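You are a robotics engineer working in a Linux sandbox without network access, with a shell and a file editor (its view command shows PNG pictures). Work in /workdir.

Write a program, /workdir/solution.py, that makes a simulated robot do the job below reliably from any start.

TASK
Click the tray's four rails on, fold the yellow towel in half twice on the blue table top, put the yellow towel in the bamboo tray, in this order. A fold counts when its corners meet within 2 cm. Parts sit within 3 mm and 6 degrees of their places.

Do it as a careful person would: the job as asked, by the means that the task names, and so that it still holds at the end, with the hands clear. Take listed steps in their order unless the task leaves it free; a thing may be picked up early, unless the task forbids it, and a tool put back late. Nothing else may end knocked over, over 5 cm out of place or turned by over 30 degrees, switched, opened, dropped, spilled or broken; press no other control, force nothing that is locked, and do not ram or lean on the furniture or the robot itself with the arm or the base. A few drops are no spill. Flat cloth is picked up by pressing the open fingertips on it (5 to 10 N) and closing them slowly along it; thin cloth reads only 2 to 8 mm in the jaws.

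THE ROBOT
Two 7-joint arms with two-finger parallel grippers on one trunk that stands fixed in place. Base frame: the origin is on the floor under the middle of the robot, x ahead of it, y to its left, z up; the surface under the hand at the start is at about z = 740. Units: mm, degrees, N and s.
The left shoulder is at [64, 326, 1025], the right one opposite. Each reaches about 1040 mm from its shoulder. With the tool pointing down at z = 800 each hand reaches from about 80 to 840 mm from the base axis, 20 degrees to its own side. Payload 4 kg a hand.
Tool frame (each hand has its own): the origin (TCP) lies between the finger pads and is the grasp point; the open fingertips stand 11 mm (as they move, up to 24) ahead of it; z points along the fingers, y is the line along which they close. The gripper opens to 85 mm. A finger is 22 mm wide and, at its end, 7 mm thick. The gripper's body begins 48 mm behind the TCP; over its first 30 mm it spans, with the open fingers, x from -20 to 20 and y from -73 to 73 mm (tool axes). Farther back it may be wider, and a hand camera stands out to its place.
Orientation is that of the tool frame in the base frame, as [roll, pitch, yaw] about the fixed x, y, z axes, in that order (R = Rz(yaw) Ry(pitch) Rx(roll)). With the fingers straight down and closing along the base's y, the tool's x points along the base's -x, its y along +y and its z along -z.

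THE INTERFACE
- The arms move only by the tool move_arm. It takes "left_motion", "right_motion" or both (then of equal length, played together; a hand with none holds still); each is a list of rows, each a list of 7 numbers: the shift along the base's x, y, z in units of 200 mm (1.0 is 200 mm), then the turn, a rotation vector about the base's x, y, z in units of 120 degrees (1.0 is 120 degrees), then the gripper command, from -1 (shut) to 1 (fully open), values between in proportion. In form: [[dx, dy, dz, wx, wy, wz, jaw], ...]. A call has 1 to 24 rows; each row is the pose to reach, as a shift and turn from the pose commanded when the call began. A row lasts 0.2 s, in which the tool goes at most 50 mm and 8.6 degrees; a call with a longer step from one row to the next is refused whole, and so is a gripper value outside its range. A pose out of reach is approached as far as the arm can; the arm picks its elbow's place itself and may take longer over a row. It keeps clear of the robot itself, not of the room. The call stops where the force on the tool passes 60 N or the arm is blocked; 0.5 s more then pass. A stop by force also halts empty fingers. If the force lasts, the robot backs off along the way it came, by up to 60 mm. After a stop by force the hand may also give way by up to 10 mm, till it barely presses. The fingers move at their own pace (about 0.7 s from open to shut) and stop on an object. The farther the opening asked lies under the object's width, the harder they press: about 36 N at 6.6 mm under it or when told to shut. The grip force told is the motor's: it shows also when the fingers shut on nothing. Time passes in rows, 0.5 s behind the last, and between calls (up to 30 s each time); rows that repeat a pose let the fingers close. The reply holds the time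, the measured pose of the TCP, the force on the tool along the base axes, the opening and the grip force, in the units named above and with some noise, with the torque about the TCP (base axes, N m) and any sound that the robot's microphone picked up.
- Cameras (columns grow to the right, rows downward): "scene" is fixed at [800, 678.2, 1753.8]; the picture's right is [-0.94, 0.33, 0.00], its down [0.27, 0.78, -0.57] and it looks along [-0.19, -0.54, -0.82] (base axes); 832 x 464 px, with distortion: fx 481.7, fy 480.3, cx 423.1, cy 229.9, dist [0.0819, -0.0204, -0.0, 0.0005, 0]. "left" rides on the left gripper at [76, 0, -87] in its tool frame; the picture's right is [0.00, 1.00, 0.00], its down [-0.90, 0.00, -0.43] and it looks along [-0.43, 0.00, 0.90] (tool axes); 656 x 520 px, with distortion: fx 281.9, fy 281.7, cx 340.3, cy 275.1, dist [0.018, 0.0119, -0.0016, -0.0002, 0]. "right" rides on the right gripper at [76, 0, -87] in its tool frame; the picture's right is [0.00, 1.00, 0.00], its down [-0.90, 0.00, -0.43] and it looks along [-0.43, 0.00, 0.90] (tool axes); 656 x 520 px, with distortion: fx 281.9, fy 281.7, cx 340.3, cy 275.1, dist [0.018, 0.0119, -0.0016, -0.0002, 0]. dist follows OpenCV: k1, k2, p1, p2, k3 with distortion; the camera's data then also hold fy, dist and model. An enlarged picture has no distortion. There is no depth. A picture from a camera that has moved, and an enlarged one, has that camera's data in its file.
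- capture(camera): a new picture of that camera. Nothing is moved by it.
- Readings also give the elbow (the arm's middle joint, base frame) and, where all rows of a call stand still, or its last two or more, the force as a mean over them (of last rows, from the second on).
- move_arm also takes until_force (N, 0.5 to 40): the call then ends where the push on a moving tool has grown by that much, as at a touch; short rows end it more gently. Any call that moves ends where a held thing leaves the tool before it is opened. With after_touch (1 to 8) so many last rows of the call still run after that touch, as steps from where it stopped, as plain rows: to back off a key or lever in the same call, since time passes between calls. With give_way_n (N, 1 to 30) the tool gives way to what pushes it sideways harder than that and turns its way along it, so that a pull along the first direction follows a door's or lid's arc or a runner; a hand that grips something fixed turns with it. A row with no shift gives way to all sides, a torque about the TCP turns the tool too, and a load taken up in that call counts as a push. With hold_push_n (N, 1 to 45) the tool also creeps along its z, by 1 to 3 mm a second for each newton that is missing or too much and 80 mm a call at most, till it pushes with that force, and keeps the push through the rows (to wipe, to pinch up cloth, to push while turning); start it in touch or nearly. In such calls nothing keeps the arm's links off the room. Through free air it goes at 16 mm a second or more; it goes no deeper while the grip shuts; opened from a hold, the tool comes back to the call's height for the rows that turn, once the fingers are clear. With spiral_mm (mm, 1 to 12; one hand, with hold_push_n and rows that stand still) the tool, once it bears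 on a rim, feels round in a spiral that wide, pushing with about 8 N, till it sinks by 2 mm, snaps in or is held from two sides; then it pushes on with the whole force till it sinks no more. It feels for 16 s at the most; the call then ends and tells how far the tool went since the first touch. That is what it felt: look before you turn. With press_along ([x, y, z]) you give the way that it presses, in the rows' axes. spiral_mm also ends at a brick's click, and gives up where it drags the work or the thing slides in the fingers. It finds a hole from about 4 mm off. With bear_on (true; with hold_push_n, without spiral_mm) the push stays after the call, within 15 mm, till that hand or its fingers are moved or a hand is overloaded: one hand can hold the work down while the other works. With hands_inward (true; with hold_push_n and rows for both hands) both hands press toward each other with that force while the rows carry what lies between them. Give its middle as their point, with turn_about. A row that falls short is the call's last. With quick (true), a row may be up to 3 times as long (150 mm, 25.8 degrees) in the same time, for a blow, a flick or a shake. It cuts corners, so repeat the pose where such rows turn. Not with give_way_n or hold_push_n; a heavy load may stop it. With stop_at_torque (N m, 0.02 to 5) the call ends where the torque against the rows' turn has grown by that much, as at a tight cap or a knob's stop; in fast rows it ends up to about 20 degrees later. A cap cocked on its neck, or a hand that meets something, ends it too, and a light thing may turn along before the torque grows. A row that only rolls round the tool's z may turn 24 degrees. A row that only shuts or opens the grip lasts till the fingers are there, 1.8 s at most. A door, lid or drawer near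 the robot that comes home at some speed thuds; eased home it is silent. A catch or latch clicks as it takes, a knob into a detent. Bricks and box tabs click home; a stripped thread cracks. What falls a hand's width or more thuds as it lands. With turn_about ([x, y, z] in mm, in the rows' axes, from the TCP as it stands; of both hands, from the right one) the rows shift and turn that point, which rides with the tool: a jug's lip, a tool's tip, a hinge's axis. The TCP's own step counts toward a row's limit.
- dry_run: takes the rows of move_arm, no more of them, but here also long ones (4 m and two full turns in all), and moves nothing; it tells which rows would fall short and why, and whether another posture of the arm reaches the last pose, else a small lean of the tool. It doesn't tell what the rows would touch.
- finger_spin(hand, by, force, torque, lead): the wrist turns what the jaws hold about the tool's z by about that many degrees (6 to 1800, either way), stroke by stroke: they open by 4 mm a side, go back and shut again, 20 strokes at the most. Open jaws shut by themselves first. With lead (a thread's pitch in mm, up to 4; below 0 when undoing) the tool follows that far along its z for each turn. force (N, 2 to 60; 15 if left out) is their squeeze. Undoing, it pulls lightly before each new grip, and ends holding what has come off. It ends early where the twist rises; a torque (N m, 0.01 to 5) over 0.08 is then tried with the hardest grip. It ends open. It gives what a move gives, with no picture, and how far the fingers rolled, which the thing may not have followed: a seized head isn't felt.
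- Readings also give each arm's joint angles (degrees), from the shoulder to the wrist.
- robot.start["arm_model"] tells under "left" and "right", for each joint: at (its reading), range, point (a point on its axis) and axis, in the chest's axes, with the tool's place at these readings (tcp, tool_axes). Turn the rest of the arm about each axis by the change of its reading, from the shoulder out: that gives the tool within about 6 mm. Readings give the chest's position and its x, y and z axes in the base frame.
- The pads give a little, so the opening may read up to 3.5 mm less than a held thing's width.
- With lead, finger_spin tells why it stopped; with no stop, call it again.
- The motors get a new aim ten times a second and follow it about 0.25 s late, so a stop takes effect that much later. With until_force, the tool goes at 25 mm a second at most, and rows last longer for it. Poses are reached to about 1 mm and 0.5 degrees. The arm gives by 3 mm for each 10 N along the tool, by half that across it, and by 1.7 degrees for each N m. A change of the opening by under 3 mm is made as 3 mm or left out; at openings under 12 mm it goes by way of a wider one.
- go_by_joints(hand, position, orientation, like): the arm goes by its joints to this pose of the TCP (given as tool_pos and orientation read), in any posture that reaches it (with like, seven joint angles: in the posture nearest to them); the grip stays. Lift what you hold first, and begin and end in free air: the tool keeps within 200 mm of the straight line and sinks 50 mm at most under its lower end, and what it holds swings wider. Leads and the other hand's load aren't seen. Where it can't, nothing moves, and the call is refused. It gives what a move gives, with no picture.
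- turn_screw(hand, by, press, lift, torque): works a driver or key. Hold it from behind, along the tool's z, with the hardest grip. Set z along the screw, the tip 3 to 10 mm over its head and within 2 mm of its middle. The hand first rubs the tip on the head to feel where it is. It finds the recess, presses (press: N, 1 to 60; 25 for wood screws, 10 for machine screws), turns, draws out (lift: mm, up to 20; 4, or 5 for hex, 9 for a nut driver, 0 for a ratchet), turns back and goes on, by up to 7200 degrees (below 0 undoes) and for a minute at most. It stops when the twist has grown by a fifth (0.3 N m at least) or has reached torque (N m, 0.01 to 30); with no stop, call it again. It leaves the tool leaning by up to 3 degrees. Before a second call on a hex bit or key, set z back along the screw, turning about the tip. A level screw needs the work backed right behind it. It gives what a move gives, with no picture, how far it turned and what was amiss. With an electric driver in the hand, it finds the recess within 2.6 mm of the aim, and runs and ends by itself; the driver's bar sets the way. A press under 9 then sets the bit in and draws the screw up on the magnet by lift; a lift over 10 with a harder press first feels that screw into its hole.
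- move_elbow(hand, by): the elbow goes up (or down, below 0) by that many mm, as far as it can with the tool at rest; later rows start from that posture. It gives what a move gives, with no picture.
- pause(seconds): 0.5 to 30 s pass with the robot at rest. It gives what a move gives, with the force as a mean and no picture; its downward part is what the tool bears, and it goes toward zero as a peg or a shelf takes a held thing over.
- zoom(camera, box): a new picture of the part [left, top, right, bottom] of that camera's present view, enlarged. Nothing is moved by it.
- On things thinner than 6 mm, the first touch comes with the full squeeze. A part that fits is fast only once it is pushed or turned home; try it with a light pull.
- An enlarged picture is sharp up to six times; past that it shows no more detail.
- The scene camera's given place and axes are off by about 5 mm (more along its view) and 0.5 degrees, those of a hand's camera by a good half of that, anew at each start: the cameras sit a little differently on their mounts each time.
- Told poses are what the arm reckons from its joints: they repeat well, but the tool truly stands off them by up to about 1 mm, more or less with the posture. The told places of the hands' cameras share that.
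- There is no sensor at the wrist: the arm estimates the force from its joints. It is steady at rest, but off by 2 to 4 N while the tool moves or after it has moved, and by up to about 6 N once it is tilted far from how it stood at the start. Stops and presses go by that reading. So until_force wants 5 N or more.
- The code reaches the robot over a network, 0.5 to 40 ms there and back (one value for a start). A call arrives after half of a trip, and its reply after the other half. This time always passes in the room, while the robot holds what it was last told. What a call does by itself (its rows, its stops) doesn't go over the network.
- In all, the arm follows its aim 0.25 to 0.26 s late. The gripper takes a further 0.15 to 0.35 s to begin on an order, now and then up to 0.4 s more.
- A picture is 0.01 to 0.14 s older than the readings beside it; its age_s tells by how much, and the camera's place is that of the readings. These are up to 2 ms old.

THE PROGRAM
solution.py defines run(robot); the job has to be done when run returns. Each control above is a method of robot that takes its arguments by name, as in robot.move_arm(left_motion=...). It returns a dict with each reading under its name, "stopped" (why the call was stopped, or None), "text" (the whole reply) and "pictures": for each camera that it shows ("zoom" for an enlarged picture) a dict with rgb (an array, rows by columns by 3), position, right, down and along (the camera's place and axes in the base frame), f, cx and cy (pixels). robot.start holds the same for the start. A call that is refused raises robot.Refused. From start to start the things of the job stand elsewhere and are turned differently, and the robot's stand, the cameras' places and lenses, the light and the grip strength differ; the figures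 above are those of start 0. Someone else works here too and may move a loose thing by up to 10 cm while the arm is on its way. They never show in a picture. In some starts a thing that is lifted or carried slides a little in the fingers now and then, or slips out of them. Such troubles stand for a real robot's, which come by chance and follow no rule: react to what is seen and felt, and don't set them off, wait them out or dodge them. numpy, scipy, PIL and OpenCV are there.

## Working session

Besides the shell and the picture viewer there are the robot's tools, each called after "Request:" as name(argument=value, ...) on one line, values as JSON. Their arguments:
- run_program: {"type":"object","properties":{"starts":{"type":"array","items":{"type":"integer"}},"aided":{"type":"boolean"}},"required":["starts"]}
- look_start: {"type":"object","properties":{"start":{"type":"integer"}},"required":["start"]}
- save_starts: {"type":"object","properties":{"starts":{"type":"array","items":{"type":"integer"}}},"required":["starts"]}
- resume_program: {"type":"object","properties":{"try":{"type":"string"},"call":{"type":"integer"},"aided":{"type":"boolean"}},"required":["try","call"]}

Start 0 reads:
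time_s: 0.0
left_tool_pos: [460.9, 287.1, 1057.8]
left_orientation: [180.0, 0.0, 179.9]
left_ft_force: [0.0, 0.0, 0.0]
left_wrist_torque: [0.0, 0.0, 0.0]
left_grip_width: 85.3
left_finger_force: 0.0
left_joint angles: [133.9, -45.3, 79.6, 90.7, 44.7, 96.8, 128.4]
left_elbow: [272.0, 535.0, 1325.0]
right_tool_pos: [531.8, -107.9, 999.0]
right_orientation: [179.9, 0.0, -180.0]
right_ft_force: [0.0, 0.0, 0.0]
right_wrist_torque: [0.0, 0.0, 0.0]
right_grip_width: 85.3
right_finger_force: 0.1
right_joint angles: [6.2, 35.2, -34.6, 72.3, 19.5, 78.2, 140.2]
right_elbow: [299.0, -310.0, 1371.2]
chest position: [0.0, -0.1, 1024.9]
chest axes: [[1.0, 0.0, 0.0], [0.0, 1.0, 0.0], [0.0, 0.0, 1.0]]
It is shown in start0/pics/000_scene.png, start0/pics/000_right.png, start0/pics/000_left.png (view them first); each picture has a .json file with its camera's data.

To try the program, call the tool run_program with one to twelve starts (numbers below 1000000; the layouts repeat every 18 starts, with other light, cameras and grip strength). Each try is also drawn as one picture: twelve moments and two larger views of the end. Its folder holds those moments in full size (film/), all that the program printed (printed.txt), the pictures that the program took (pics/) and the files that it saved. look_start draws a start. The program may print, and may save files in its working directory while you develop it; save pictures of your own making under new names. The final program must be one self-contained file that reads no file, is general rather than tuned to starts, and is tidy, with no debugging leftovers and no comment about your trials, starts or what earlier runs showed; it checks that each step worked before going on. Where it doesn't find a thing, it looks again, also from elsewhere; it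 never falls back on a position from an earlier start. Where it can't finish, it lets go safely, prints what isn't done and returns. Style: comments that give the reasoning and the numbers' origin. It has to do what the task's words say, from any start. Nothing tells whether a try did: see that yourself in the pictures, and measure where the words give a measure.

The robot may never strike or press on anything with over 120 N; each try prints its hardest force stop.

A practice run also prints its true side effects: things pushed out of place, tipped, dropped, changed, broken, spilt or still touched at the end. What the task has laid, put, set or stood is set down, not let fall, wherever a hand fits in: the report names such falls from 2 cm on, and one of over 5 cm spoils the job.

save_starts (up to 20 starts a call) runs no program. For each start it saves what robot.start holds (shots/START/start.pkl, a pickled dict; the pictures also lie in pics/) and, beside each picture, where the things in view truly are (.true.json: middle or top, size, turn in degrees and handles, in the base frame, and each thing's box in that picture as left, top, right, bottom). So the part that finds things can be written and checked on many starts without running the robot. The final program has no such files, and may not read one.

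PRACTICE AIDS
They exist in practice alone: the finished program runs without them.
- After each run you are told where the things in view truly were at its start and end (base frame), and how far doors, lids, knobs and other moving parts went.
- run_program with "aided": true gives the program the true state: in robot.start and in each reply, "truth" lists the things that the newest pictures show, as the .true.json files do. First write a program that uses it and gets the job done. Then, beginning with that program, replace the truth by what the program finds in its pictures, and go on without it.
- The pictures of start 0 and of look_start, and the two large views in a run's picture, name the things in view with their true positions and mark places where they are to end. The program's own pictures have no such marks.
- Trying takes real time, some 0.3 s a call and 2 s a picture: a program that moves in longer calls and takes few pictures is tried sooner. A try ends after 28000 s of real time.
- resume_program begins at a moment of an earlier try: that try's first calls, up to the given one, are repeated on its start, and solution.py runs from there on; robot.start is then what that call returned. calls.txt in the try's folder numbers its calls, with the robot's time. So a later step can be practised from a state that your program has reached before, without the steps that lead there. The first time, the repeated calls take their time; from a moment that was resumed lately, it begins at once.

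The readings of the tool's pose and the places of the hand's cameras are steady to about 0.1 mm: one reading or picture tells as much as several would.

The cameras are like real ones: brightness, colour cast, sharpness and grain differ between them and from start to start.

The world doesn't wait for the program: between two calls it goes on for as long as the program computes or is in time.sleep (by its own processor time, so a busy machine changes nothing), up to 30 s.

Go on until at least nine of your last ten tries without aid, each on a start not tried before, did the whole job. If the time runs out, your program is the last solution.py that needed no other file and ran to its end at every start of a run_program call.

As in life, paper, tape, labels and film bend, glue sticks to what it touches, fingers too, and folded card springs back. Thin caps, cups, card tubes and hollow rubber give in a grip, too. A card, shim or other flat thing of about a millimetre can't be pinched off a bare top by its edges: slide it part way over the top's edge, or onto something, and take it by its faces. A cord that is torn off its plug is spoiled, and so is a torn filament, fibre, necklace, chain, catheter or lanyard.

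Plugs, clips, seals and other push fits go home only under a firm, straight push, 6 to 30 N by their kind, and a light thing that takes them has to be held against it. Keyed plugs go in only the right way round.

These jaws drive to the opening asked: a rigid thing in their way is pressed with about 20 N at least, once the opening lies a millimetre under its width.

```bash
cd /workdir; ls -laR . | head -50; cat start0/pics/*.json; nproc; free -g; python3 -c "import cv2, scipy, numpy; print(cv2.__version__, scipy.__version__, numpy.__version__)"; pip list 2>/dev/null | head -80
```

```text
.:
total 16
drwxr-xr-x  4 agent agent 4096 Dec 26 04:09 .
drwxr-xr-x 22 root  root  4096 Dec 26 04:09 ..
drwxr-xr-x  2 agent agent 4096 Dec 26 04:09 pics
drwxr-xr-x  3 agent agent 4096 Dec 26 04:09 start0

./pics:
total 8
drwxr-xr-x 2 agent agent 4096 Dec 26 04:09 .
drwxr-xr-x 4 agent agent 4096 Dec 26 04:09 ..

./start0:
total 12
drwxr-xr-x 3 agent agent 4096 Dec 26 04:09 .
drwxr-xr-x 4 agent agent 4096 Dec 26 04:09 ..
drwxr-xr-x 2 agent agent 4096 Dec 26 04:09 pics

./start0/pics:
total 1448
drwxr-xr-x 2 agent agent   4096 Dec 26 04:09 .
drwxr-xr-x 3 agent agent   4096 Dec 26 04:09 ..
-rw-r--r-- 1 agent agent    273 Jan  1  1970 000_left.json
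-rw-r--r-- 1 agent agent 480517 Jan  1  1970 000_left.png
-rw-r--r-- 1 agent agent    269 Jan  1  1970 000_right.json
-rw-r--r-- 1 agent agent 448147 Jan  1  1970 000_right.png
-rw-r--r-- 1 agent agent    269 Jan  1  1970 000_scene.json
-rw-r--r-- 1 agent agent 525211 Jan  1  1970 000_scene.png
{"position": [385.0, 287.5, 1144.8], "right": [0.0027, 1.0, -0.0007], "down": [0.9026, -0.0021, 0.4304], "along": [0.4304, -0.0018, -0.9026], "f": 281.9, "cx": 340.3, "cy": 275.1, "fy": 281.7, "dist": [0.018, 0.0119, -0.0016, -0.0002, 0], "model": "radial", "age_s": 0.046}{"position": [455.1, -107.5, 1086.2], "right": [0.0009, 1.0, 0.001], "down": [0.9023, -0.0013, 0.431], "along": [0.431, 0.0005, -0.9023], "f": 281.9, "cx": 340.3, "cy": 275.1, "fy": 281.7, "dist": [0.018, 0.0119, -0.0016, -0.0002, 0], "model": "radial", "age_s": 0.032}{"position": [800.0, 678.2, 1753.8], "right": [-0.9445, 0.3284, 0.0], "down": [0.27, 0.7765, -0.5693], "along": [-0.187, -0.5378, -0.8221], "f": 481.7, "cx": 423.1, "cy": 229.9, "fy": 480.3, "dist": [0.0819, -0.0204, -0.0, 0.0005, 0], "model": "radial", "age_s": 0.066}2
               total        used        free      shared  buff/cache   available
Mem:               3           0           3           0           0           3
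Swap:              0           0           0
4.12.0 1.16.1 2.3.5
```

View /workdir/start0/pics/000_scene.png

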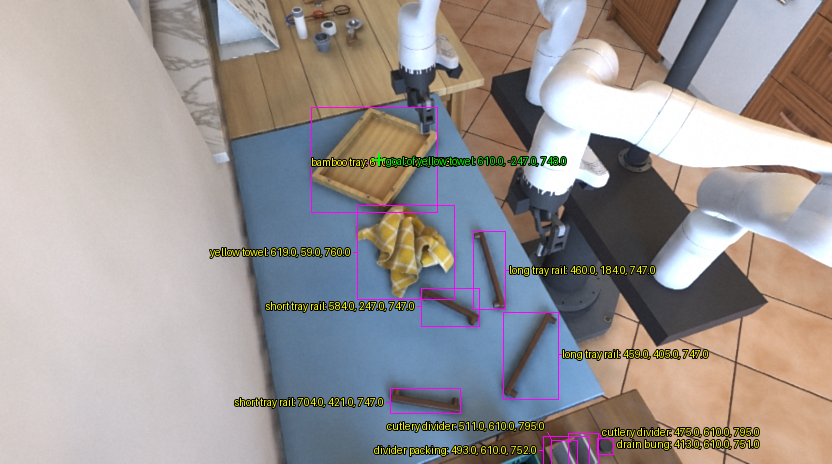

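View /workdir/start0/pics/000_right.png

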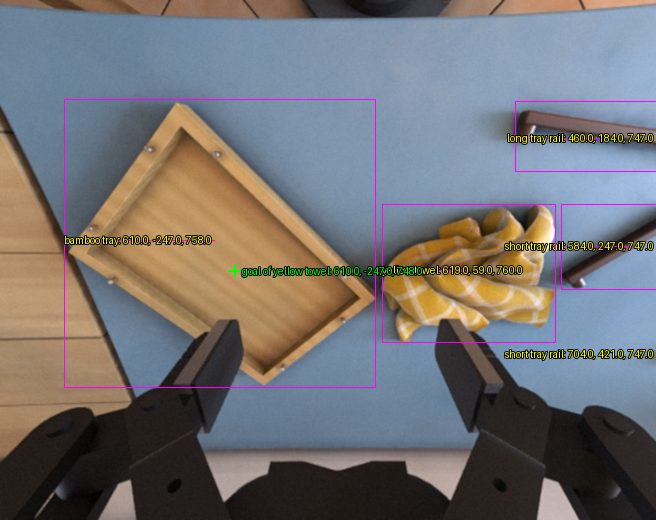

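View /workdir/start0/pics/000_left.png

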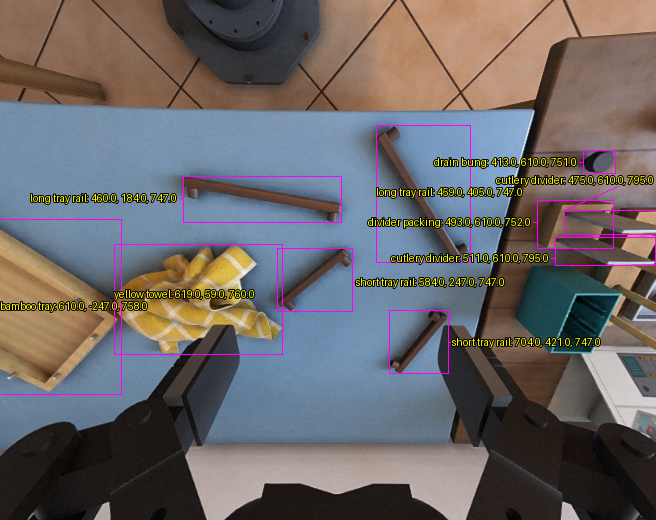

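Request:
save_starts(starts=[0,1,2,3,4,5,6,7,8,9,10,11,12,13,14,15,16,17])

```text
shots/0: start.pkl, pics/000_scene.true.json, pics/000_right.true.json, pics/000_left.true.json
shots/1: start.pkl, pics/000_scene.true.json, pics/000_right.true.json, pics/000_left.true.json
shots/2: start.pkl, pics/000_scene.true.json, pics/000_right.true.json, pics/000_left.true.json
shots/3: start.pkl, pics/000_scene.true.json, pics/000_right.true.json, pics/000_left.true.json
shots/4: start.pkl, pics/000_scene.true.json, pics/000_right.true.json, pics/000_left.true.json
shots/5: start.pkl, pics/000_scene.true.json, pics/000_right.true.json, pics/000_left.true.json
shots/6: start.pkl, pics/000_scene.true.json, pics/000_right.true.json, pics/000_left.true.json
shots/7: start.pkl, pics/000_scene.true.json, pics/000_right.true.json, pics/000_left.true.json
shots/8: start.pkl, pics/000_scene.true.json, pics/000_right.true.json, pics/000_left.true.json
shots/9: start.pkl, pics/000_scene.true.json, pics/000_right.true.json, pics/000_left.true.json
shots/10: start.pkl, pics/000_scene.true.json, pics/000_right.true.json, pics/000_left.true.json
shots/11: start.pkl, pics/000_scene.true.json, pics/000_right.true.json, pics/000_left.true.json
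shots/12: start.pkl, pics/000_scene.true.json, pics/000_right.true.json, pics/000_left.true.json
shots/13: start.pkl, pics/000_scene.true.json, pics/000_right.true.json, pics/000_left.true.json
shots/14: start.pkl, pics/000_scene.true.json, pics/000_right.true.json, pics/000_left.true.json
shots/15: start.pkl, pics/000_scene.true.json, pics/000_right.true.json, pics/000_left.true.json
shots/16: start.pkl, pics/000_scene.true.json, pics/000_right.true.json, pics/000_left.true.json
shots/17: start.pkl, pics/000_scene.true.json, pics/000_right.true.json, pics/000_left.true.json
```

```bash
cd /workdir; ls shots/0 shots/0/pics; cat shots/0/pics/000_scene.true.json; echo; python3 -c "
import pickle
d=pickle.load(open('shots/0/start.pkl','rb'))
for k,v in d.items():
    if k=='pictures':
        for c,p in v.items(): print(c,{a:(b if a!='rgb' else b.shape) for a,b in p.items()})
    else: print(k,repr(v))
"
python3 -c "
import cv2,numpy as np
for g in range(3):
    ims=[]
    for s in range(g*6,g*6+6):
        im=cv2.imread(f'shots/{s}/pics/000_scene.png'); cv2.putText(im,str(s),(10,30),0,1,(0,0,255),2); ims.append(im)
    cv2.imwrite(f'pics/m{g}.png',np.vstack([np.hstack(ims[i:i+2]) for i in (0,2,4)]))
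"
```

```text
shots/0:
pics
start.pkl

shots/0/pics:
000_left.json
000_left.png
000_left.true.json
000_right.json
000_right.png
000_right.true.json
000_scene.json
000_scene.png
000_scene.true.json
{"time_s": 0.0, "things": [{"name": "bamboo tray", "centre": [610.0, -247.0, 758.0], "size": [226.0, 300.0, 36.0], "yaw": 133.0, "tilt": 0, "foot_top_z": [740.0, 776.0], "box": [311, 107, 437, 212]}, {"name": "long tray rail", "centre": [459.0, 405.0, 747.0], "size": [15.0, 210.0, 26.0], "yaw": 127.0, "tilt": 90, "foot_top_z": [740.0, 755.0], "box": [503, 312, 558, 399]}, {"name": "long tray rail", "centre": [460.0, 184.0, 747.0], "size": [15.0, 210.0, 26.0], "yaw": -9.0, "tilt": 90, "foot_top_z": [740.0, 755.0], "box": [473, 231, 505, 309]}, {"name": "short tray rail", "centre": [704.0, 421.0, 747.0], "size": [140.0, 15.0, 26.0], "yaw": 152.0, "tilt": 90, "foot_top_z": [740.0, 755.0], "box": [390, 388, 460, 413]}, {"name": "short tray rail", "centre": [584.0, 247.0, 747.0], "size": [140.0, 15.0, 26.0], "yaw": -49.0, "tilt": 90, "foot_top_z": [740.0, 755.0], "box": [421, 288, 479, 326]}, {"name": "yellow towel", "centre": [619.0, 59.0, 760.0], "corners": [[533.0, 140.0, 744.0], [592.0, -45.0, 763.0], [728.0, -18.0, 745.0], [679.0, 187.0, 741.0]], "top_z": 809.0, "own_corners": [[558.0, 159.0, 741.0], [555.0, 16.0, 741.0], [733.0, -3.0, 741.0], [679.0, 187.0, 741.0]], "lies_open": 0.22, "box": [357, 205, 454, 299]}, {"name": "blue table top", "top": [670.0, 35.0, 740.0], "size": [960.0, 615.0], "yaw": 90.0}, {"name": "bamboo tray", "top": [610.0, -247.0, 748.0], "size": [198.0, 272.0], "yaw": -47.0}, {"name": "cutlery divider", "centre": [475.0, 610.0, 795.0], "size": [48.0, 4.0, 102.0], "yaw": -90.0, "tilt": 0, "foot_top_z": [744.0, 846.0], "box": [568, 433, 598, 469]}, {"name":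 "cutlery divider", "centre": [511.0, 610.0, 795.0], "size": [48.0, 4.0, 102.0], "yaw": -90.0, "tilt": 0, "foot_top_z": [744.0, 846.0], "box": [551, 440, 577, 468]}, {"name": "divider packing", "centre": [493.0, 610.0, 752.0], "size": [64.0, 60.0, 24.0], "yaw": -90.0, "tilt": 0, "foot_top_z": [740.0, 764.0], "box": [543, 436, 589, 468]}, {"name": "drain bung", "centre": [413.0, 610.0, 751.0], "size": [24.0, 24.0, 22.0], "yaw": -90.0, "tilt": 0, "foot_top_z": [740.0, 762.0], "box": [597, 438, 613, 454]}]}
stopped None
text 'time_s: 0.0\nleft_tool_pos: [460.9, 287.1, 1057.8]\nleft_orientation: [180.0, 0.0, 179.9]\nleft_ft_force: [0.0, 0.0, 0.0]\nleft_wrist_torque: [0.0, 0.0, 0.0]\nleft_grip_width: 85.3\nleft_finger_force: 0.0\nleft_joint angles: [133.9, -45.3, 79.6, 90.7, 44.7, 96.8, 128.4]\nleft_elbow: [272.0, 535.0, 1325.0]\nright_tool_pos: [531.8, -107.9, 999.0]\nright_orientation: [179.9, 0.0, -180.0]\nright_ft_force: [0.0, 0.0, 0.0]\nright_wrist_torque: [0.0, 0.0, 0.0]\nright_grip_width: 85.3\nright_finger_force: 0.1\nright_joint angles: [6.2, 35.2, -34.6, 72.3, 19.5, 78.2, 140.2]\nright_elbow: [299.0, -310.0, 1371.2]\nchest position: [0.0, -0.1, 1024.9]\nchest axes: [[1.0, 0.0, 0.0], [0.0, 1.0, 0.0], [0.0, 0.0, 1.0]]'
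time_s 0.0
left_tool_pos [460.9, 287.1, 1057.8]
left_orientation [180.0, 0.0, 179.9]
left_ft_force [0.0, 0.0, 0.0]
left_wrist_torque [0.0, 0.0, 0.0]
left_grip_width 85.3
left_finger_force 0.0
left_joint angles [133.9, -45.3, 79.6, 90.7, 44.7, 96.8, 128.4]
left_elbow [272.0, 535.0, 1325.0]
right_tool_pos [531.8, -107.9, 999.0]
right_orientation [179.9, 0.0, -180.0]
right_ft_force [0.0, 0.0, 0.0]
right_wrist_torque [0.0, 0.0, 0.0]
right_grip_width 85.3
right_finger_force 0.1
right_joint angles [6.2, 35.2, -34.6, 72.3, 19.5, 78.2, 140.2]
right_elbow [299.0, -310.0, 1371.2]
chest position [0.0, -0.1, 1024.9]
chest axes [[1.0, 0.0, 0.0], [0.0, 1.0, 0.0], [0.0, 0.0, 1.0]]
scene {'position': array([ 800. ,  678.2, 1753.8]), 'right': array([-0.9445,  0.3284,  0.    ]), 'down': array([ 0.27  ,  0.7765, -0.5693]), 'along': array([-0.187 , -0.5378, -0.8221]), 'f': 481.7, 'cx': 423.1, 'cy': 229.9, 'fy': 480.3, 'dist': array([ 0.0819, -0.0204, -0.    ,  0.0005,  0.    ]), 'model': 'radial', 'age_s': 0.066, 'rgb': (464, 832, 3)}
right {'position': array([ 455.1, -107.5, 1086.2]), 'right': array([9.e-04, 1.e+00, 1.e-03]), 'down': array([ 0.9023, -0.0013,  0.431 ]), 'along': array([ 4.310e-01,  5.000e-04, -9.023e-01]), 'f': 281.9, 'cx': 340.3, 'cy': 275.1, 'fy': 281.7, 'dist': array([ 0.018 ,  0.0119, -0.0016, -0.0002,  0.    ]), 'model': 'radial', 'age_s': 0.032, 'rgb': (520, 656, 3)}
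left {'position': array([ 385. ,  287.5, 1144.8]), 'right': array([ 2.7e-03,  1.0e+00, -7.0e-04]), 'down': array([ 0.9026, -0.0021,  0.4304]), 'along': array([ 0.4304, -0.0018, -0.9026]), 'f': 281.9, 'cx': 340.3, 'cy': 275.1, 'fy': 281.7, 'dist': array([ 0.018 ,  0.0119, -0.0016, -0.0002,  0.    ]), 'model': 'radial', 'age_s': 0.046, 'rgb': (520, 656, 3)}
arm_model {'left': {'at': [133.89, -45.28, 79.63, 90.7, 44.7, 96.83, 128.35], 'range': [[-175.0, 175.0], [-126.0, 126.0], [-175.0, 175.0], [2.0, 145.0], [-175.0, 175.0], [-117.0, 117.0], [-175.0, 175.0]], 'point': [[60.0, 330.0, -128.4], [63.9, 326.3, 0.0], [172.1, 429.6, 148.0], [271.8, 534.9, 300.5], [396.1, 370.1, 329.9], [461.2, 287.4, 342.5], [461.0, 287.2, 175.0]], 'axis': [[0.0, 0.0, -1.0], [0.7207, -0.6932, 0.0], [0.4926, 0.5121, 0.7037], [0.6096, 0.3741, -0.6989], [0.615, -0.7794, 0.1193], [0.7851, 0.6194, -0.0008], [-0.0003, -0.0008, -1.0]], 'slides': [False, False, False, False, False, False, False], 'tcp': [460.9, 287.0, 33.0], 'tool_axes': [[-1.0, 0.0015, 0.0003], [0.0015, 1.0, -0.0008], [-0.0003, -0.0008, -1.0]]}, 'right': {'at': [6.23, 35.25, -34.65, 72.28, 19.55, 78.2, 140.21], 'range': [[-175.0, 175.0], [-126.0, 126.0], [-175.0, 175.0], [2.0, 145.0], [-175.0, 175.0], [-117.0, 117.0], [-175.0, 175.0]], 'point': [[60.0, -330.0, -128.4], [60.6, -335.3, 0.0], [182.0, -328.5, 171.8], [299.2, -310.4, 345.7], [452.4, -174.9, 305.3], [531.9, -108.4, 283.8], [531.9, -108.1, 116.3]], 'axis': [[0.0, 0.0, 1.0], [-0.1085, 0.9941, 0.0], [-0.5737, -0.0626, -0.8167], [-0.5508, 0.7674, 0.3281], [-0.752, -0.6269, 0.2037], [-0.6402, 0.7682, 0.0006], [-0.0003, -0.0009, 1.0]], 'slides': [False, False, False, False, False, False, False], 'tcp': [531.9, -107.9, -25.7], 'tool_axes': [[-1.0, -0.0003, -0.0003], [-0.0003, 1.0, 0.0009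], [0.0003, 0.0009, -1.0]]}}
```

View /workdir/pics/m0.png

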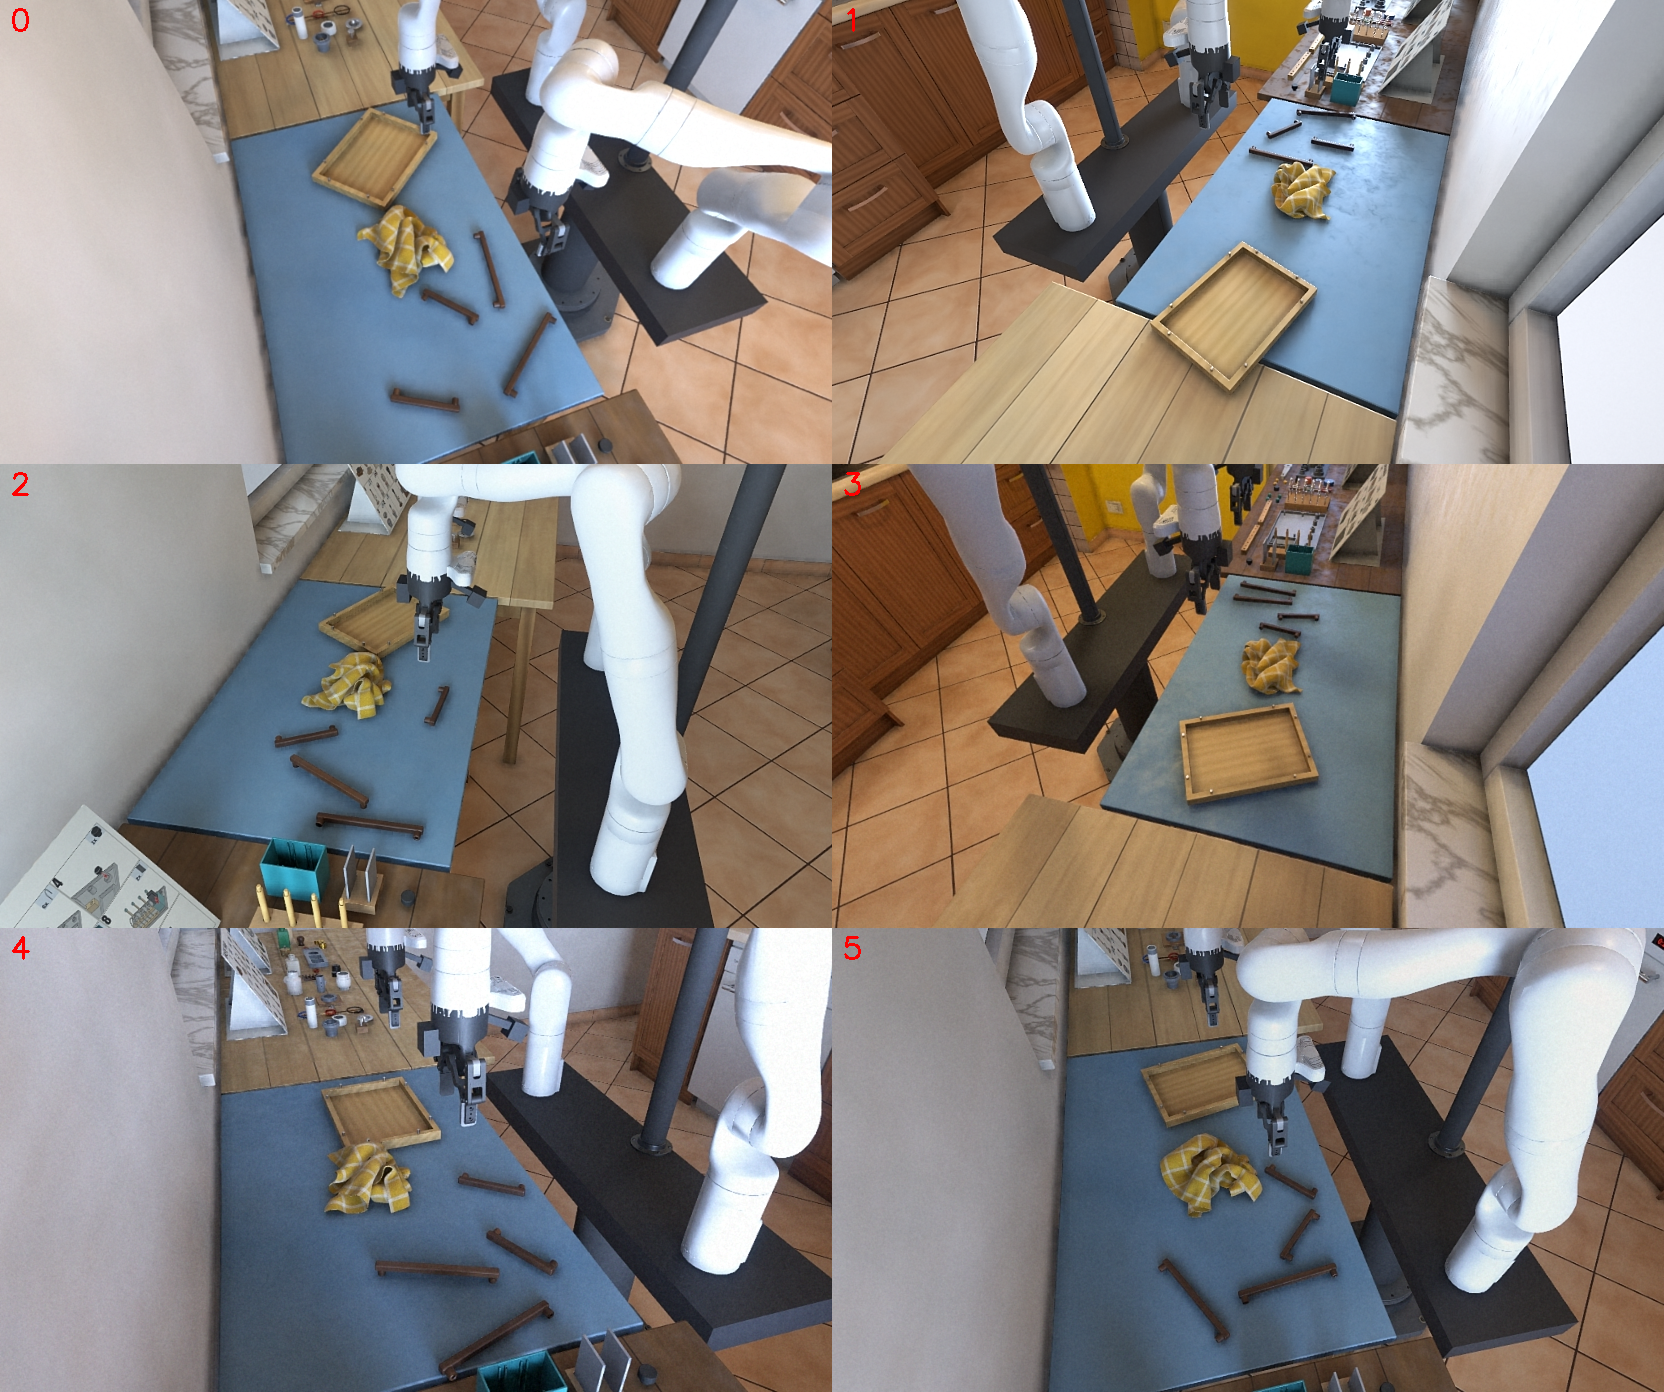

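View /workdir/pics/m1.png

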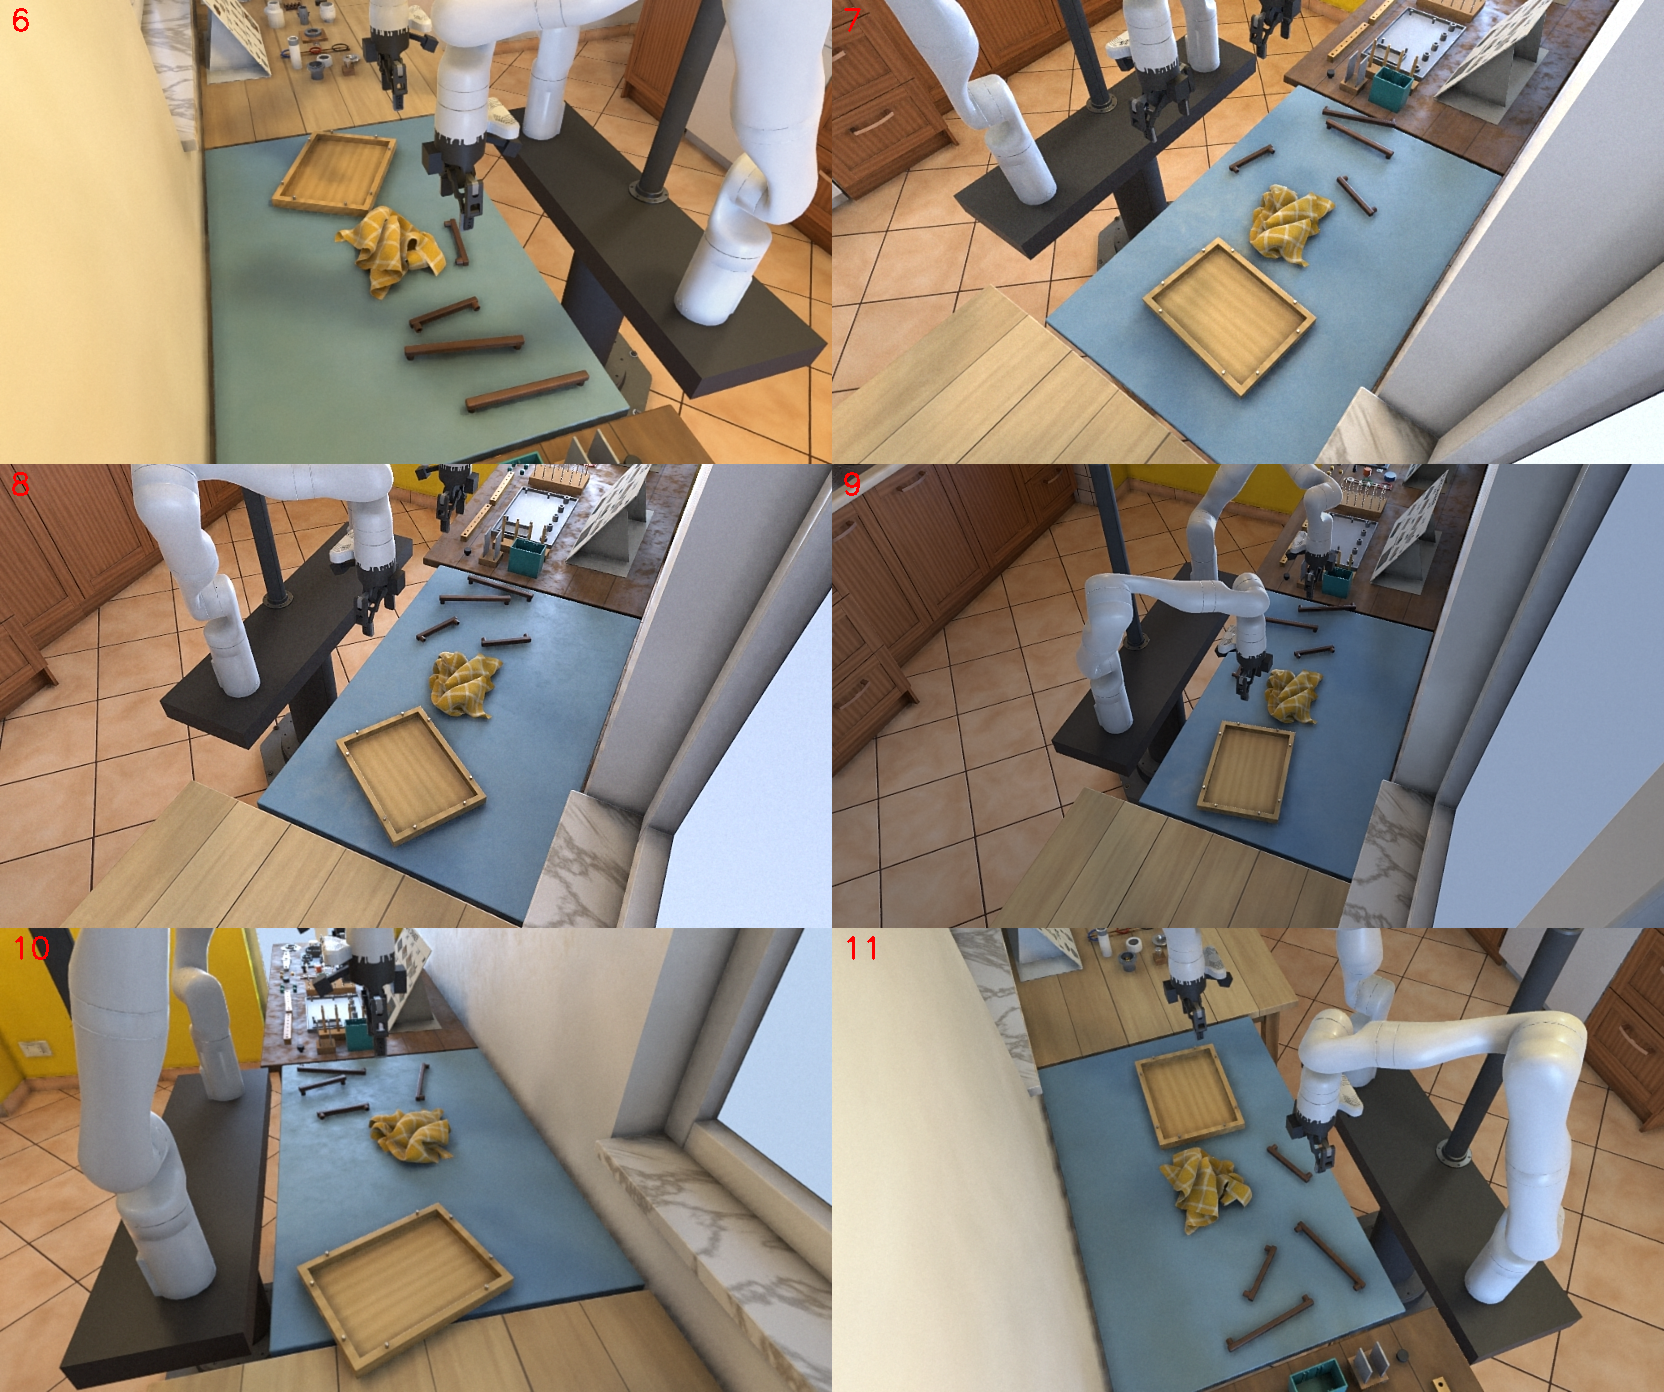

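View /workdir/pics/m2.png

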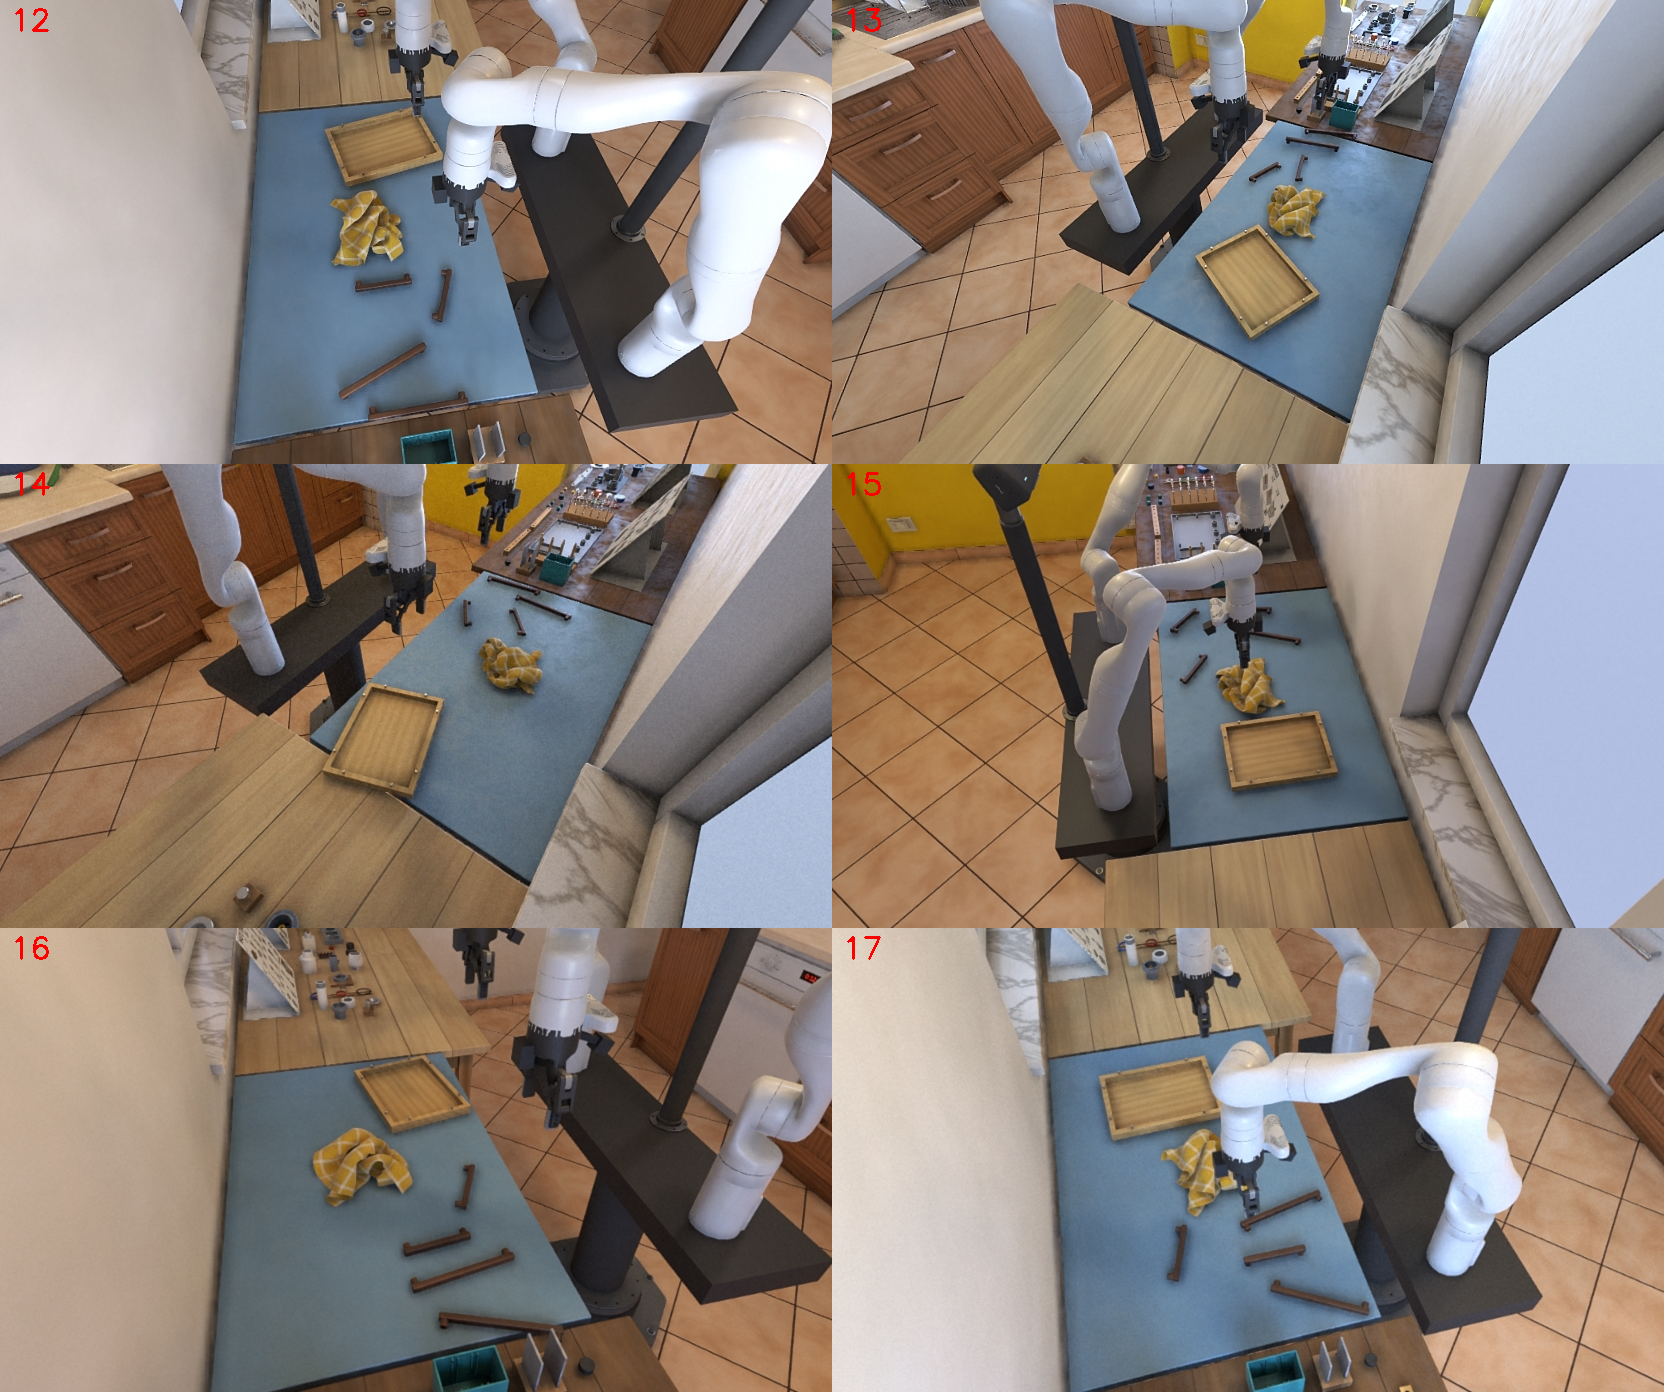

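```bash
cd /workdir; python3 -c "
import json,pickle,numpy as np
for s in range(18):
    T={}
    for c in ('scene','left','right'):
        for t in json.load(open(f'shots/{s}/pics/000_{c}.true.json'))['things']:
            T[(t['name'],tuple(t.get('centre',t.get('top'))))]=t
    d=pickle.load(open(f'shots/{s}/start.pkl','rb'))
    print('==',s,d['left_tool_pos'],d['left_orientation'],d['right_tool_pos'],d['right_orientation'],d['chest position'],d['pictures']['scene']['position'],d['pictures']['left']['f'],d['pictures']['left']['rgb'].shape)
    for k,t in T.items():
        if 'rail' in k[0]: print('   ',k[0][:5],k[1],t['yaw'],t['tilt'],end=';')
    print()
    for k,t in T.items():
        if k[0]=='bamboo tray' and 'centre' in t: print('   tray',k[1],t['size'],t['yaw'])
        if 'table' in k[0]: print('   table',k[1],t['size'],t['yaw'])
        if 'towel' in k[0]: print('   towel',k[1],t['top_z'],t['lies_open'])
"

```

```text
== 0 [460.9, 287.1, 1057.8] [180.0, 0.0, 179.9] [531.8, -107.9, 999.0] [179.9, 0.0, -180.0] [0.0, -0.1, 1024.9] [ 800.   678.2 1753.8] 281.9 (520, 656, 3)
    long  (459.0, 405.0, 747.0) 127.0 90;    long  (460.0, 184.0, 747.0) -9.0 90;    short (704.0, 421.0, 747.0) 152.0 90;    short (584.0, 247.0, 747.0) -49.0 90;
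   tray (610.0, -247.0, 758.0) [226.0, 300.0, 36.0] 133.0
   towel (619.0, 59.0, 760.0) 809.0 0.22
   table (670.0, 35.0, 740.0) [960.0, 615.0] 90.0
== 1 [541.5, 261.0, 988.6] [180.0, -0.1, -180.0] [419.4, -188.3, 1074.6] [179.9, 0.1, -179.9] [0.1, 0.0, 1024.7] [ 794.8 -870.8 1550.9] 281.9 (520, 656, 3)
    long  (525.0, 433.0, 747.0) -75.0 90;    long  (463.0, 143.0, 747.0) 92.0 90;    short (420.0, 289.0, 747.0) 59.0 90;    short (595.0, 272.0, 747.0) 4.0 90;
   tray (571.0, -422.0, 758.0) [226.0, 300.0, 36.0] -16.0
   towel (569.0, 9.0, 760.0) 809.0 0.22
   table (621.0, -15.0, 740.0) [960.0, 615.0] 90.0
== 2 [436.5, 144.2, 1071.0] [180.0, 0.0, 180.0] [503.6, -295.7, 996.0] [180.0, 0.0, 180.0] [0.0, 0.1, 1024.8] [ 277.  1046.3 1693.3] 281.9 (520, 656, 3)
    long  (519.0, 318.0, 747.0) 91.0 90;    long  (629.0, 224.0, 753.0) -116.0 0;    short (720.0, 97.0, 747.0) -152.0 90;    short (451.0, -65.0, 747.0) -96.0 90;
   tray (657.0, -403.0, 758.0) [226.0, 300.0, 36.0] -31.0
   towel (657.0, -98.0, 760.0) 811.0 0.21
== 3 [436.7, 144.7, 1077.9] [-179.9, 0.1, -179.9] [476.4, -261.6, 1086.6] [-180.0, 0.0, -180.0] [-0.0, -0.1, 1024.9] [ 757.  -932.7 1573.4] 281.9 (520, 656, 3)
    long  (475.0, 307.0, 747.0) 85.0 90;    long  (472.0, 237.0, 747.0) 95.0 90;    short (566.0, 83.0, 747.0) 173.0 90;    short (612.0, 166.0, 747.0) -168.0 90;
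   tray (583.0, -395.0, 758.0) [226.0, 300.0, 36.0] -64.0
   towel (569.0, -91.0, 760.0) 809.0 0.22
   table (621.0, -115.0, 740.0) [960.0, 615.0] 90.0
== 4 [496.7, 220.6, 1063.3] [-180.0, 0.0, -179.9] [485.7, -244.5, 1027.4] [-180.0, 0.1, -180.0] [0.1, -0.1, 1024.9] [ 735.2  868.7 1443.6] 281.9 (520, 656, 3)
    long  (482.0, 395.0, 747.0) 107.0 90;    long  (533.0, 244.0, 753.0) -112.0 0;    short (371.0, 232.0, 747.0) 120.0 90;    short (347.0, 37.0, 747.0) 144.0 90;
   tray (512.0, -312.0, 758.0) [226.0, 300.0, 36.0] 3.0
   towel (583.0, -52.0, 760.0) 808.0 0.21
== 5 [440.3, 133.2, 1047.2] [-180.0, 0.0, -179.9] [485.8, -243.5, 1053.6] [180.0, 0.1, 180.0] [0.1, -0.0, 1024.8] [ 579.4  690.9 1671.2] 281.9 (520, 656, 3)
    long  (622.0, 274.0, 747.0) 29.0 90;    long  (426.0, 283.0, 747.0) 95.0 90;    short (355.0, 33.0, 747.0) 132.0 90;    short (373.0, 180.0, 747.0) 45.0 90;
   tray (506.0, -350.0, 758.0) [226.0, 300.0, 36.0] 103.0
   towel (532.0, -32.0, 758.0) 805.0 0.24
   table (571.0, -65.0, 740.0) [960.0, 615.0] 90.0
== 6 [507.3, 195.0, 988.2] [179.9, -0.1, -180.0] [508.3, -194.0, 990.5] [-180.0, 0.2, -179.9] [0.0, 0.1, 1024.9] [ 769.6  825.7 1543.2] 281.9 (520, 656, 3)
    long  (454.0, 408.0, 753.0) -92.0 0;    long  (520.0, 297.0, 753.0) -101.0 0;    short (525.0, 213.0, 747.0) 7.0 90;    short (437.0, 31.0, 747.0) -98.0 90;
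   tray (626.0, -293.0, 758.0) [226.0, 300.0, 36.0] -28.0
   towel (569.0, 9.0, 760.0) 809.0 0.22
   table (620.0, -15.0, 740.0) [960.0, 615.0] 90.0
== 7 [430.2, 161.7, 1053.9] [180.0, 0.0, -179.8] [423.0, -180.4, 1063.5] [179.9, 0.1, 180.0] [0.0, 0.0, 1024.8] [ 988.5 -664.2 1727.3] 281.9 (520, 656, 3)
    long  (577.0, 399.0, 747.0) 109.0 90;    long  (623.0, 313.0, 753.0) -92.0 0;    short (718.0, 141.0, 747.0) -23.0 90;    short (431.0, 84.0, 747.0) -107.0 90;
   tray (660.0, -311.0, 758.0) [226.0, 300.0, 36.0] 83.0
   towel (619.0, -41.0, 760.0) 809.0 0.22
   table (670.0, -65.0, 740.0) [960.0, 615.0] 90.0
== 8 [444.4, 119.1, 1079.5] [-179.9, 0.2, 179.9] [459.9, -289.7, 1084.0] [-180.0, 0.0, 180.0] [0.1, 0.0, 1024.7] [  934.1 -1097.1  1878. ] 281.9 (520, 656, 3)
    long  (524.0, 323.0, 753.0) -92.0 0;    long  (477.0, 240.0, 753.0) -66.0 0;    short (619.0, 120.0, 747.0) 33.0 90;    short (432.0, 80.0, 747.0) -118.0 90;
   tray (572.0, -396.0, 758.0) [226.0, 300.0, 36.0] -126.0
   towel (569.0, -91.0, 760.0) 809.0 0.22
   table (621.0, -115.0, 740.0) [960.0, 615.0] 90.0
== 9 [500.6, 211.5, 994.9] [-180.0, 0.1, 179.9] [476.1, -261.2, 1018.2] [-179.9, 0.0, 180.0] [0.1, 0.1, 1024.8] [  883.2 -1259.8  2252.7] 281.9 (520, 656, 3)
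    long  (504.0, 406.0, 747.0) 133.0 90;    long  (407.0, 265.0, 753.0) -82.0 0;    short (533.0, 175.0, 747.0) -145.0 90;    short (322.0, 39.0, 747.0) 93.0 90;
   tray (503.0, -351.0, 758.0) [226.0, 300.0, 36.0] 10.0
   towel (519.0, -41.0, 760.0) 809.0 0.22
   table (571.0, -65.0, 740.0) [960.0, 615.0] 90.0
== 10 [408.5, 210.6, 1086.9] [180.0, 0.0, 180.0] [432.9, -154.7, 1077.7] [180.0, 0.2, -179.9] [-0.1, -0.1, 1024.8] [ 348.8 -964.3 1436.6] 281.9 (520, 656, 3)
    long  (351.0, 402.0, 747.0) 72.0 90;    long  (606.0, 278.0, 747.0) -16.0 90;    short (321.0, 299.0, 753.0) 19.0 0;    short (368.0, 159.0, 747.0) -171.0 90;
   tray (428.0, -419.0, 758.0) [226.0, 300.0, 36.0] 112.0
   towel (517.0, 4.0, 760.0) 803.0 0.23
== 11 [374.7, 32.8, 1019.4] [-180.0, 0.0, 180.0] [492.3, -380.0, 1038.1] [179.9, 0.0, -179.9] [0.1, -0.1, 1024.8] [ 732.9  655.  2057. ] 281.9 (520, 656, 3)
    long  (541.0, 249.0, 747.0) -80.0 90;    long  (360.0, 151.0, 747.0) 20.0 90;    short (346.0, -116.0, 747.0) 114.0 90;    short (521.0, 133.0, 747.0) -135.0 90;
   tray (520.0, -415.0, 758.0) [226.0, 300.0, 36.0] -2.0
   towel (561.0, -128.0, 758.0) 800.0 0.22
   table (571.0, -165.0, 740.0) [960.0, 615.0] 90.0
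== 12 [445.9, 112.9, 1042.4] [180.0, 0.0, -179.9] [480.1, -255.2, 1036.6] [-180.0, 0.1, 180.0] [-0.0, 0.0, 1024.7] [ 593.3  585.1 1735.5] 281.9 (520, 656, 3)
    long  (626.0, 284.0, 753.0) -67.0 0;    long  (563.0, 366.0, 747.0) 90.0 90;    short (606.0, 68.0, 747.0) -179.0 90;    short (468.0, 121.0, 747.0) -110.0 90;
   tray (557.0, -399.0, 758.0) [226.0, 300.0, 36.0] 103.0
   towel (626.0, -103.0, 759.0) 808.0 0.22
   table (621.0, -115.0, 740.0) [960.0, 615.0] 90.0
== 13 [501.7, 209.8, 1011.9] [-180.0, 0.0, -179.9] [409.2, -210.1, 1082.4] [180.0, 0.0, -180.0] [-0.0, -0.1, 1024.9] [ 792.5 -827.3 1626.1] 281.9 (520, 656, 3)
    long  (451.0, 317.0, 753.0) -79.0 0;    long  (489.0, 421.0, 747.0) -76.0 90;    short (467.0, 174.0, 747.0) -77.0 90;    short (358.0, 92.0, 747.0) -113.0 90;
   tray (532.0, -330.0, 758.0) [226.0, 300.0, 36.0] -119.0
   towel (519.0, -41.0, 760.0) 809.0 0.22
   table (571.0, -65.0, 740.0) [960.0, 615.0] 90.0
== 14 [498.2, 217.1, 1054.8] [-180.0, 0.1, -180.0] [505.9, -198.9, 1030.8] [180.0, 0.0, 180.0] [0.0, 0.0, 1024.6] [ 921.  -758.8 1571.6] 281.9 (520, 656, 3)
    long  (498.0, 481.0, 747.0) -86.0 90;    long  (644.0, 413.0, 747.0) -94.0 90;    short (606.0, 290.0, 747.0) 129.0 90;    short (439.0, 240.0, 747.0) -58.0 90;
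   tray (529.0, -338.0, 758.0) [226.0, 300.0, 36.0] 18.0
   towel (669.0, 73.0, 759.0) 799.0 0.22
   table (671.0, 35.0, 740.0) [960.0, 615.0] 90.0
== 15 [533.9, 329.8, 992.9] [-180.0, 0.0, -179.8] [441.6, -127.3, 1044.1] [-180.0, 0.0, -179.9] [0.1, 0.0, 1024.9] [  304.4 -1297.8  2204.8] 281.9 (520, 656, 3)
    long  (506.0, 391.0, 747.0) -102.0 90;    long  (583.0, 234.0, 747.0) -113.0 90;    short (299.0, 360.0, 747.0) -133.0 90;    short (310.0, 123.0, 747.0) 54.0 90;
   tray (524.0, -246.0, 758.0) [226.0, 300.0, 36.0] 92.0
   towel (469.0, 9.0, 760.0) 809.0 0.22
   table (521.0, -15.0, 740.0) [960.0, 615.0] 90.0
== 16 [465.2, 280.8, 1065.6] [-180.0, 0.1, 180.0] [429.2, -164.9, 1085.5] [180.0, 0.0, 180.0] [0.1, 0.0, 1024.7] [ 810.5  898.6 1538.2] 281.9 (520, 656, 3)
    long  (569.0, 462.0, 747.0) 51.0 90;    long  (594.0, 332.0, 747.0) -82.0 90;    short (625.0, 254.0, 747.0) -175.0 90;    short (521.0, 112.0, 747.0) -116.0 90;
   tray (559.0, -289.0, 758.0) [226.0, 300.0, 36.0] -170.0
   towel (729.0, -12.0, 759.0) 806.0 0.25
   table (721.0, -15.0, 740.0) [960.0, 615.0] 90.0
== 17 [495.1, 225.1, 991.3] [180.0, 0.1, -179.9] [482.2, -251.8, 1033.0] [-180.0, 0.1, -179.9] [0.1, -0.0, 1024.8] [ 646.7  903.9 1952.4] 281.9 (520, 656, 3)
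    long  (381.0, 124.0, 747.0) 102.0 90;    long  (365.0, 356.0, 747.0) -120.0 90;    short (432.0, 240.0, 753.0) -1.0 0;    short (639.0, 174.0, 747.0) -108.0 90;
   tray (598.0, -316.0, 758.0) [226.0, 300.0, 36.0] 92.0
   towel (519.0, -41.0, 760.0) 809.0 0.22
   table (571.0, -65.0, 740.0) [960.0, 615.0] 90.0
```

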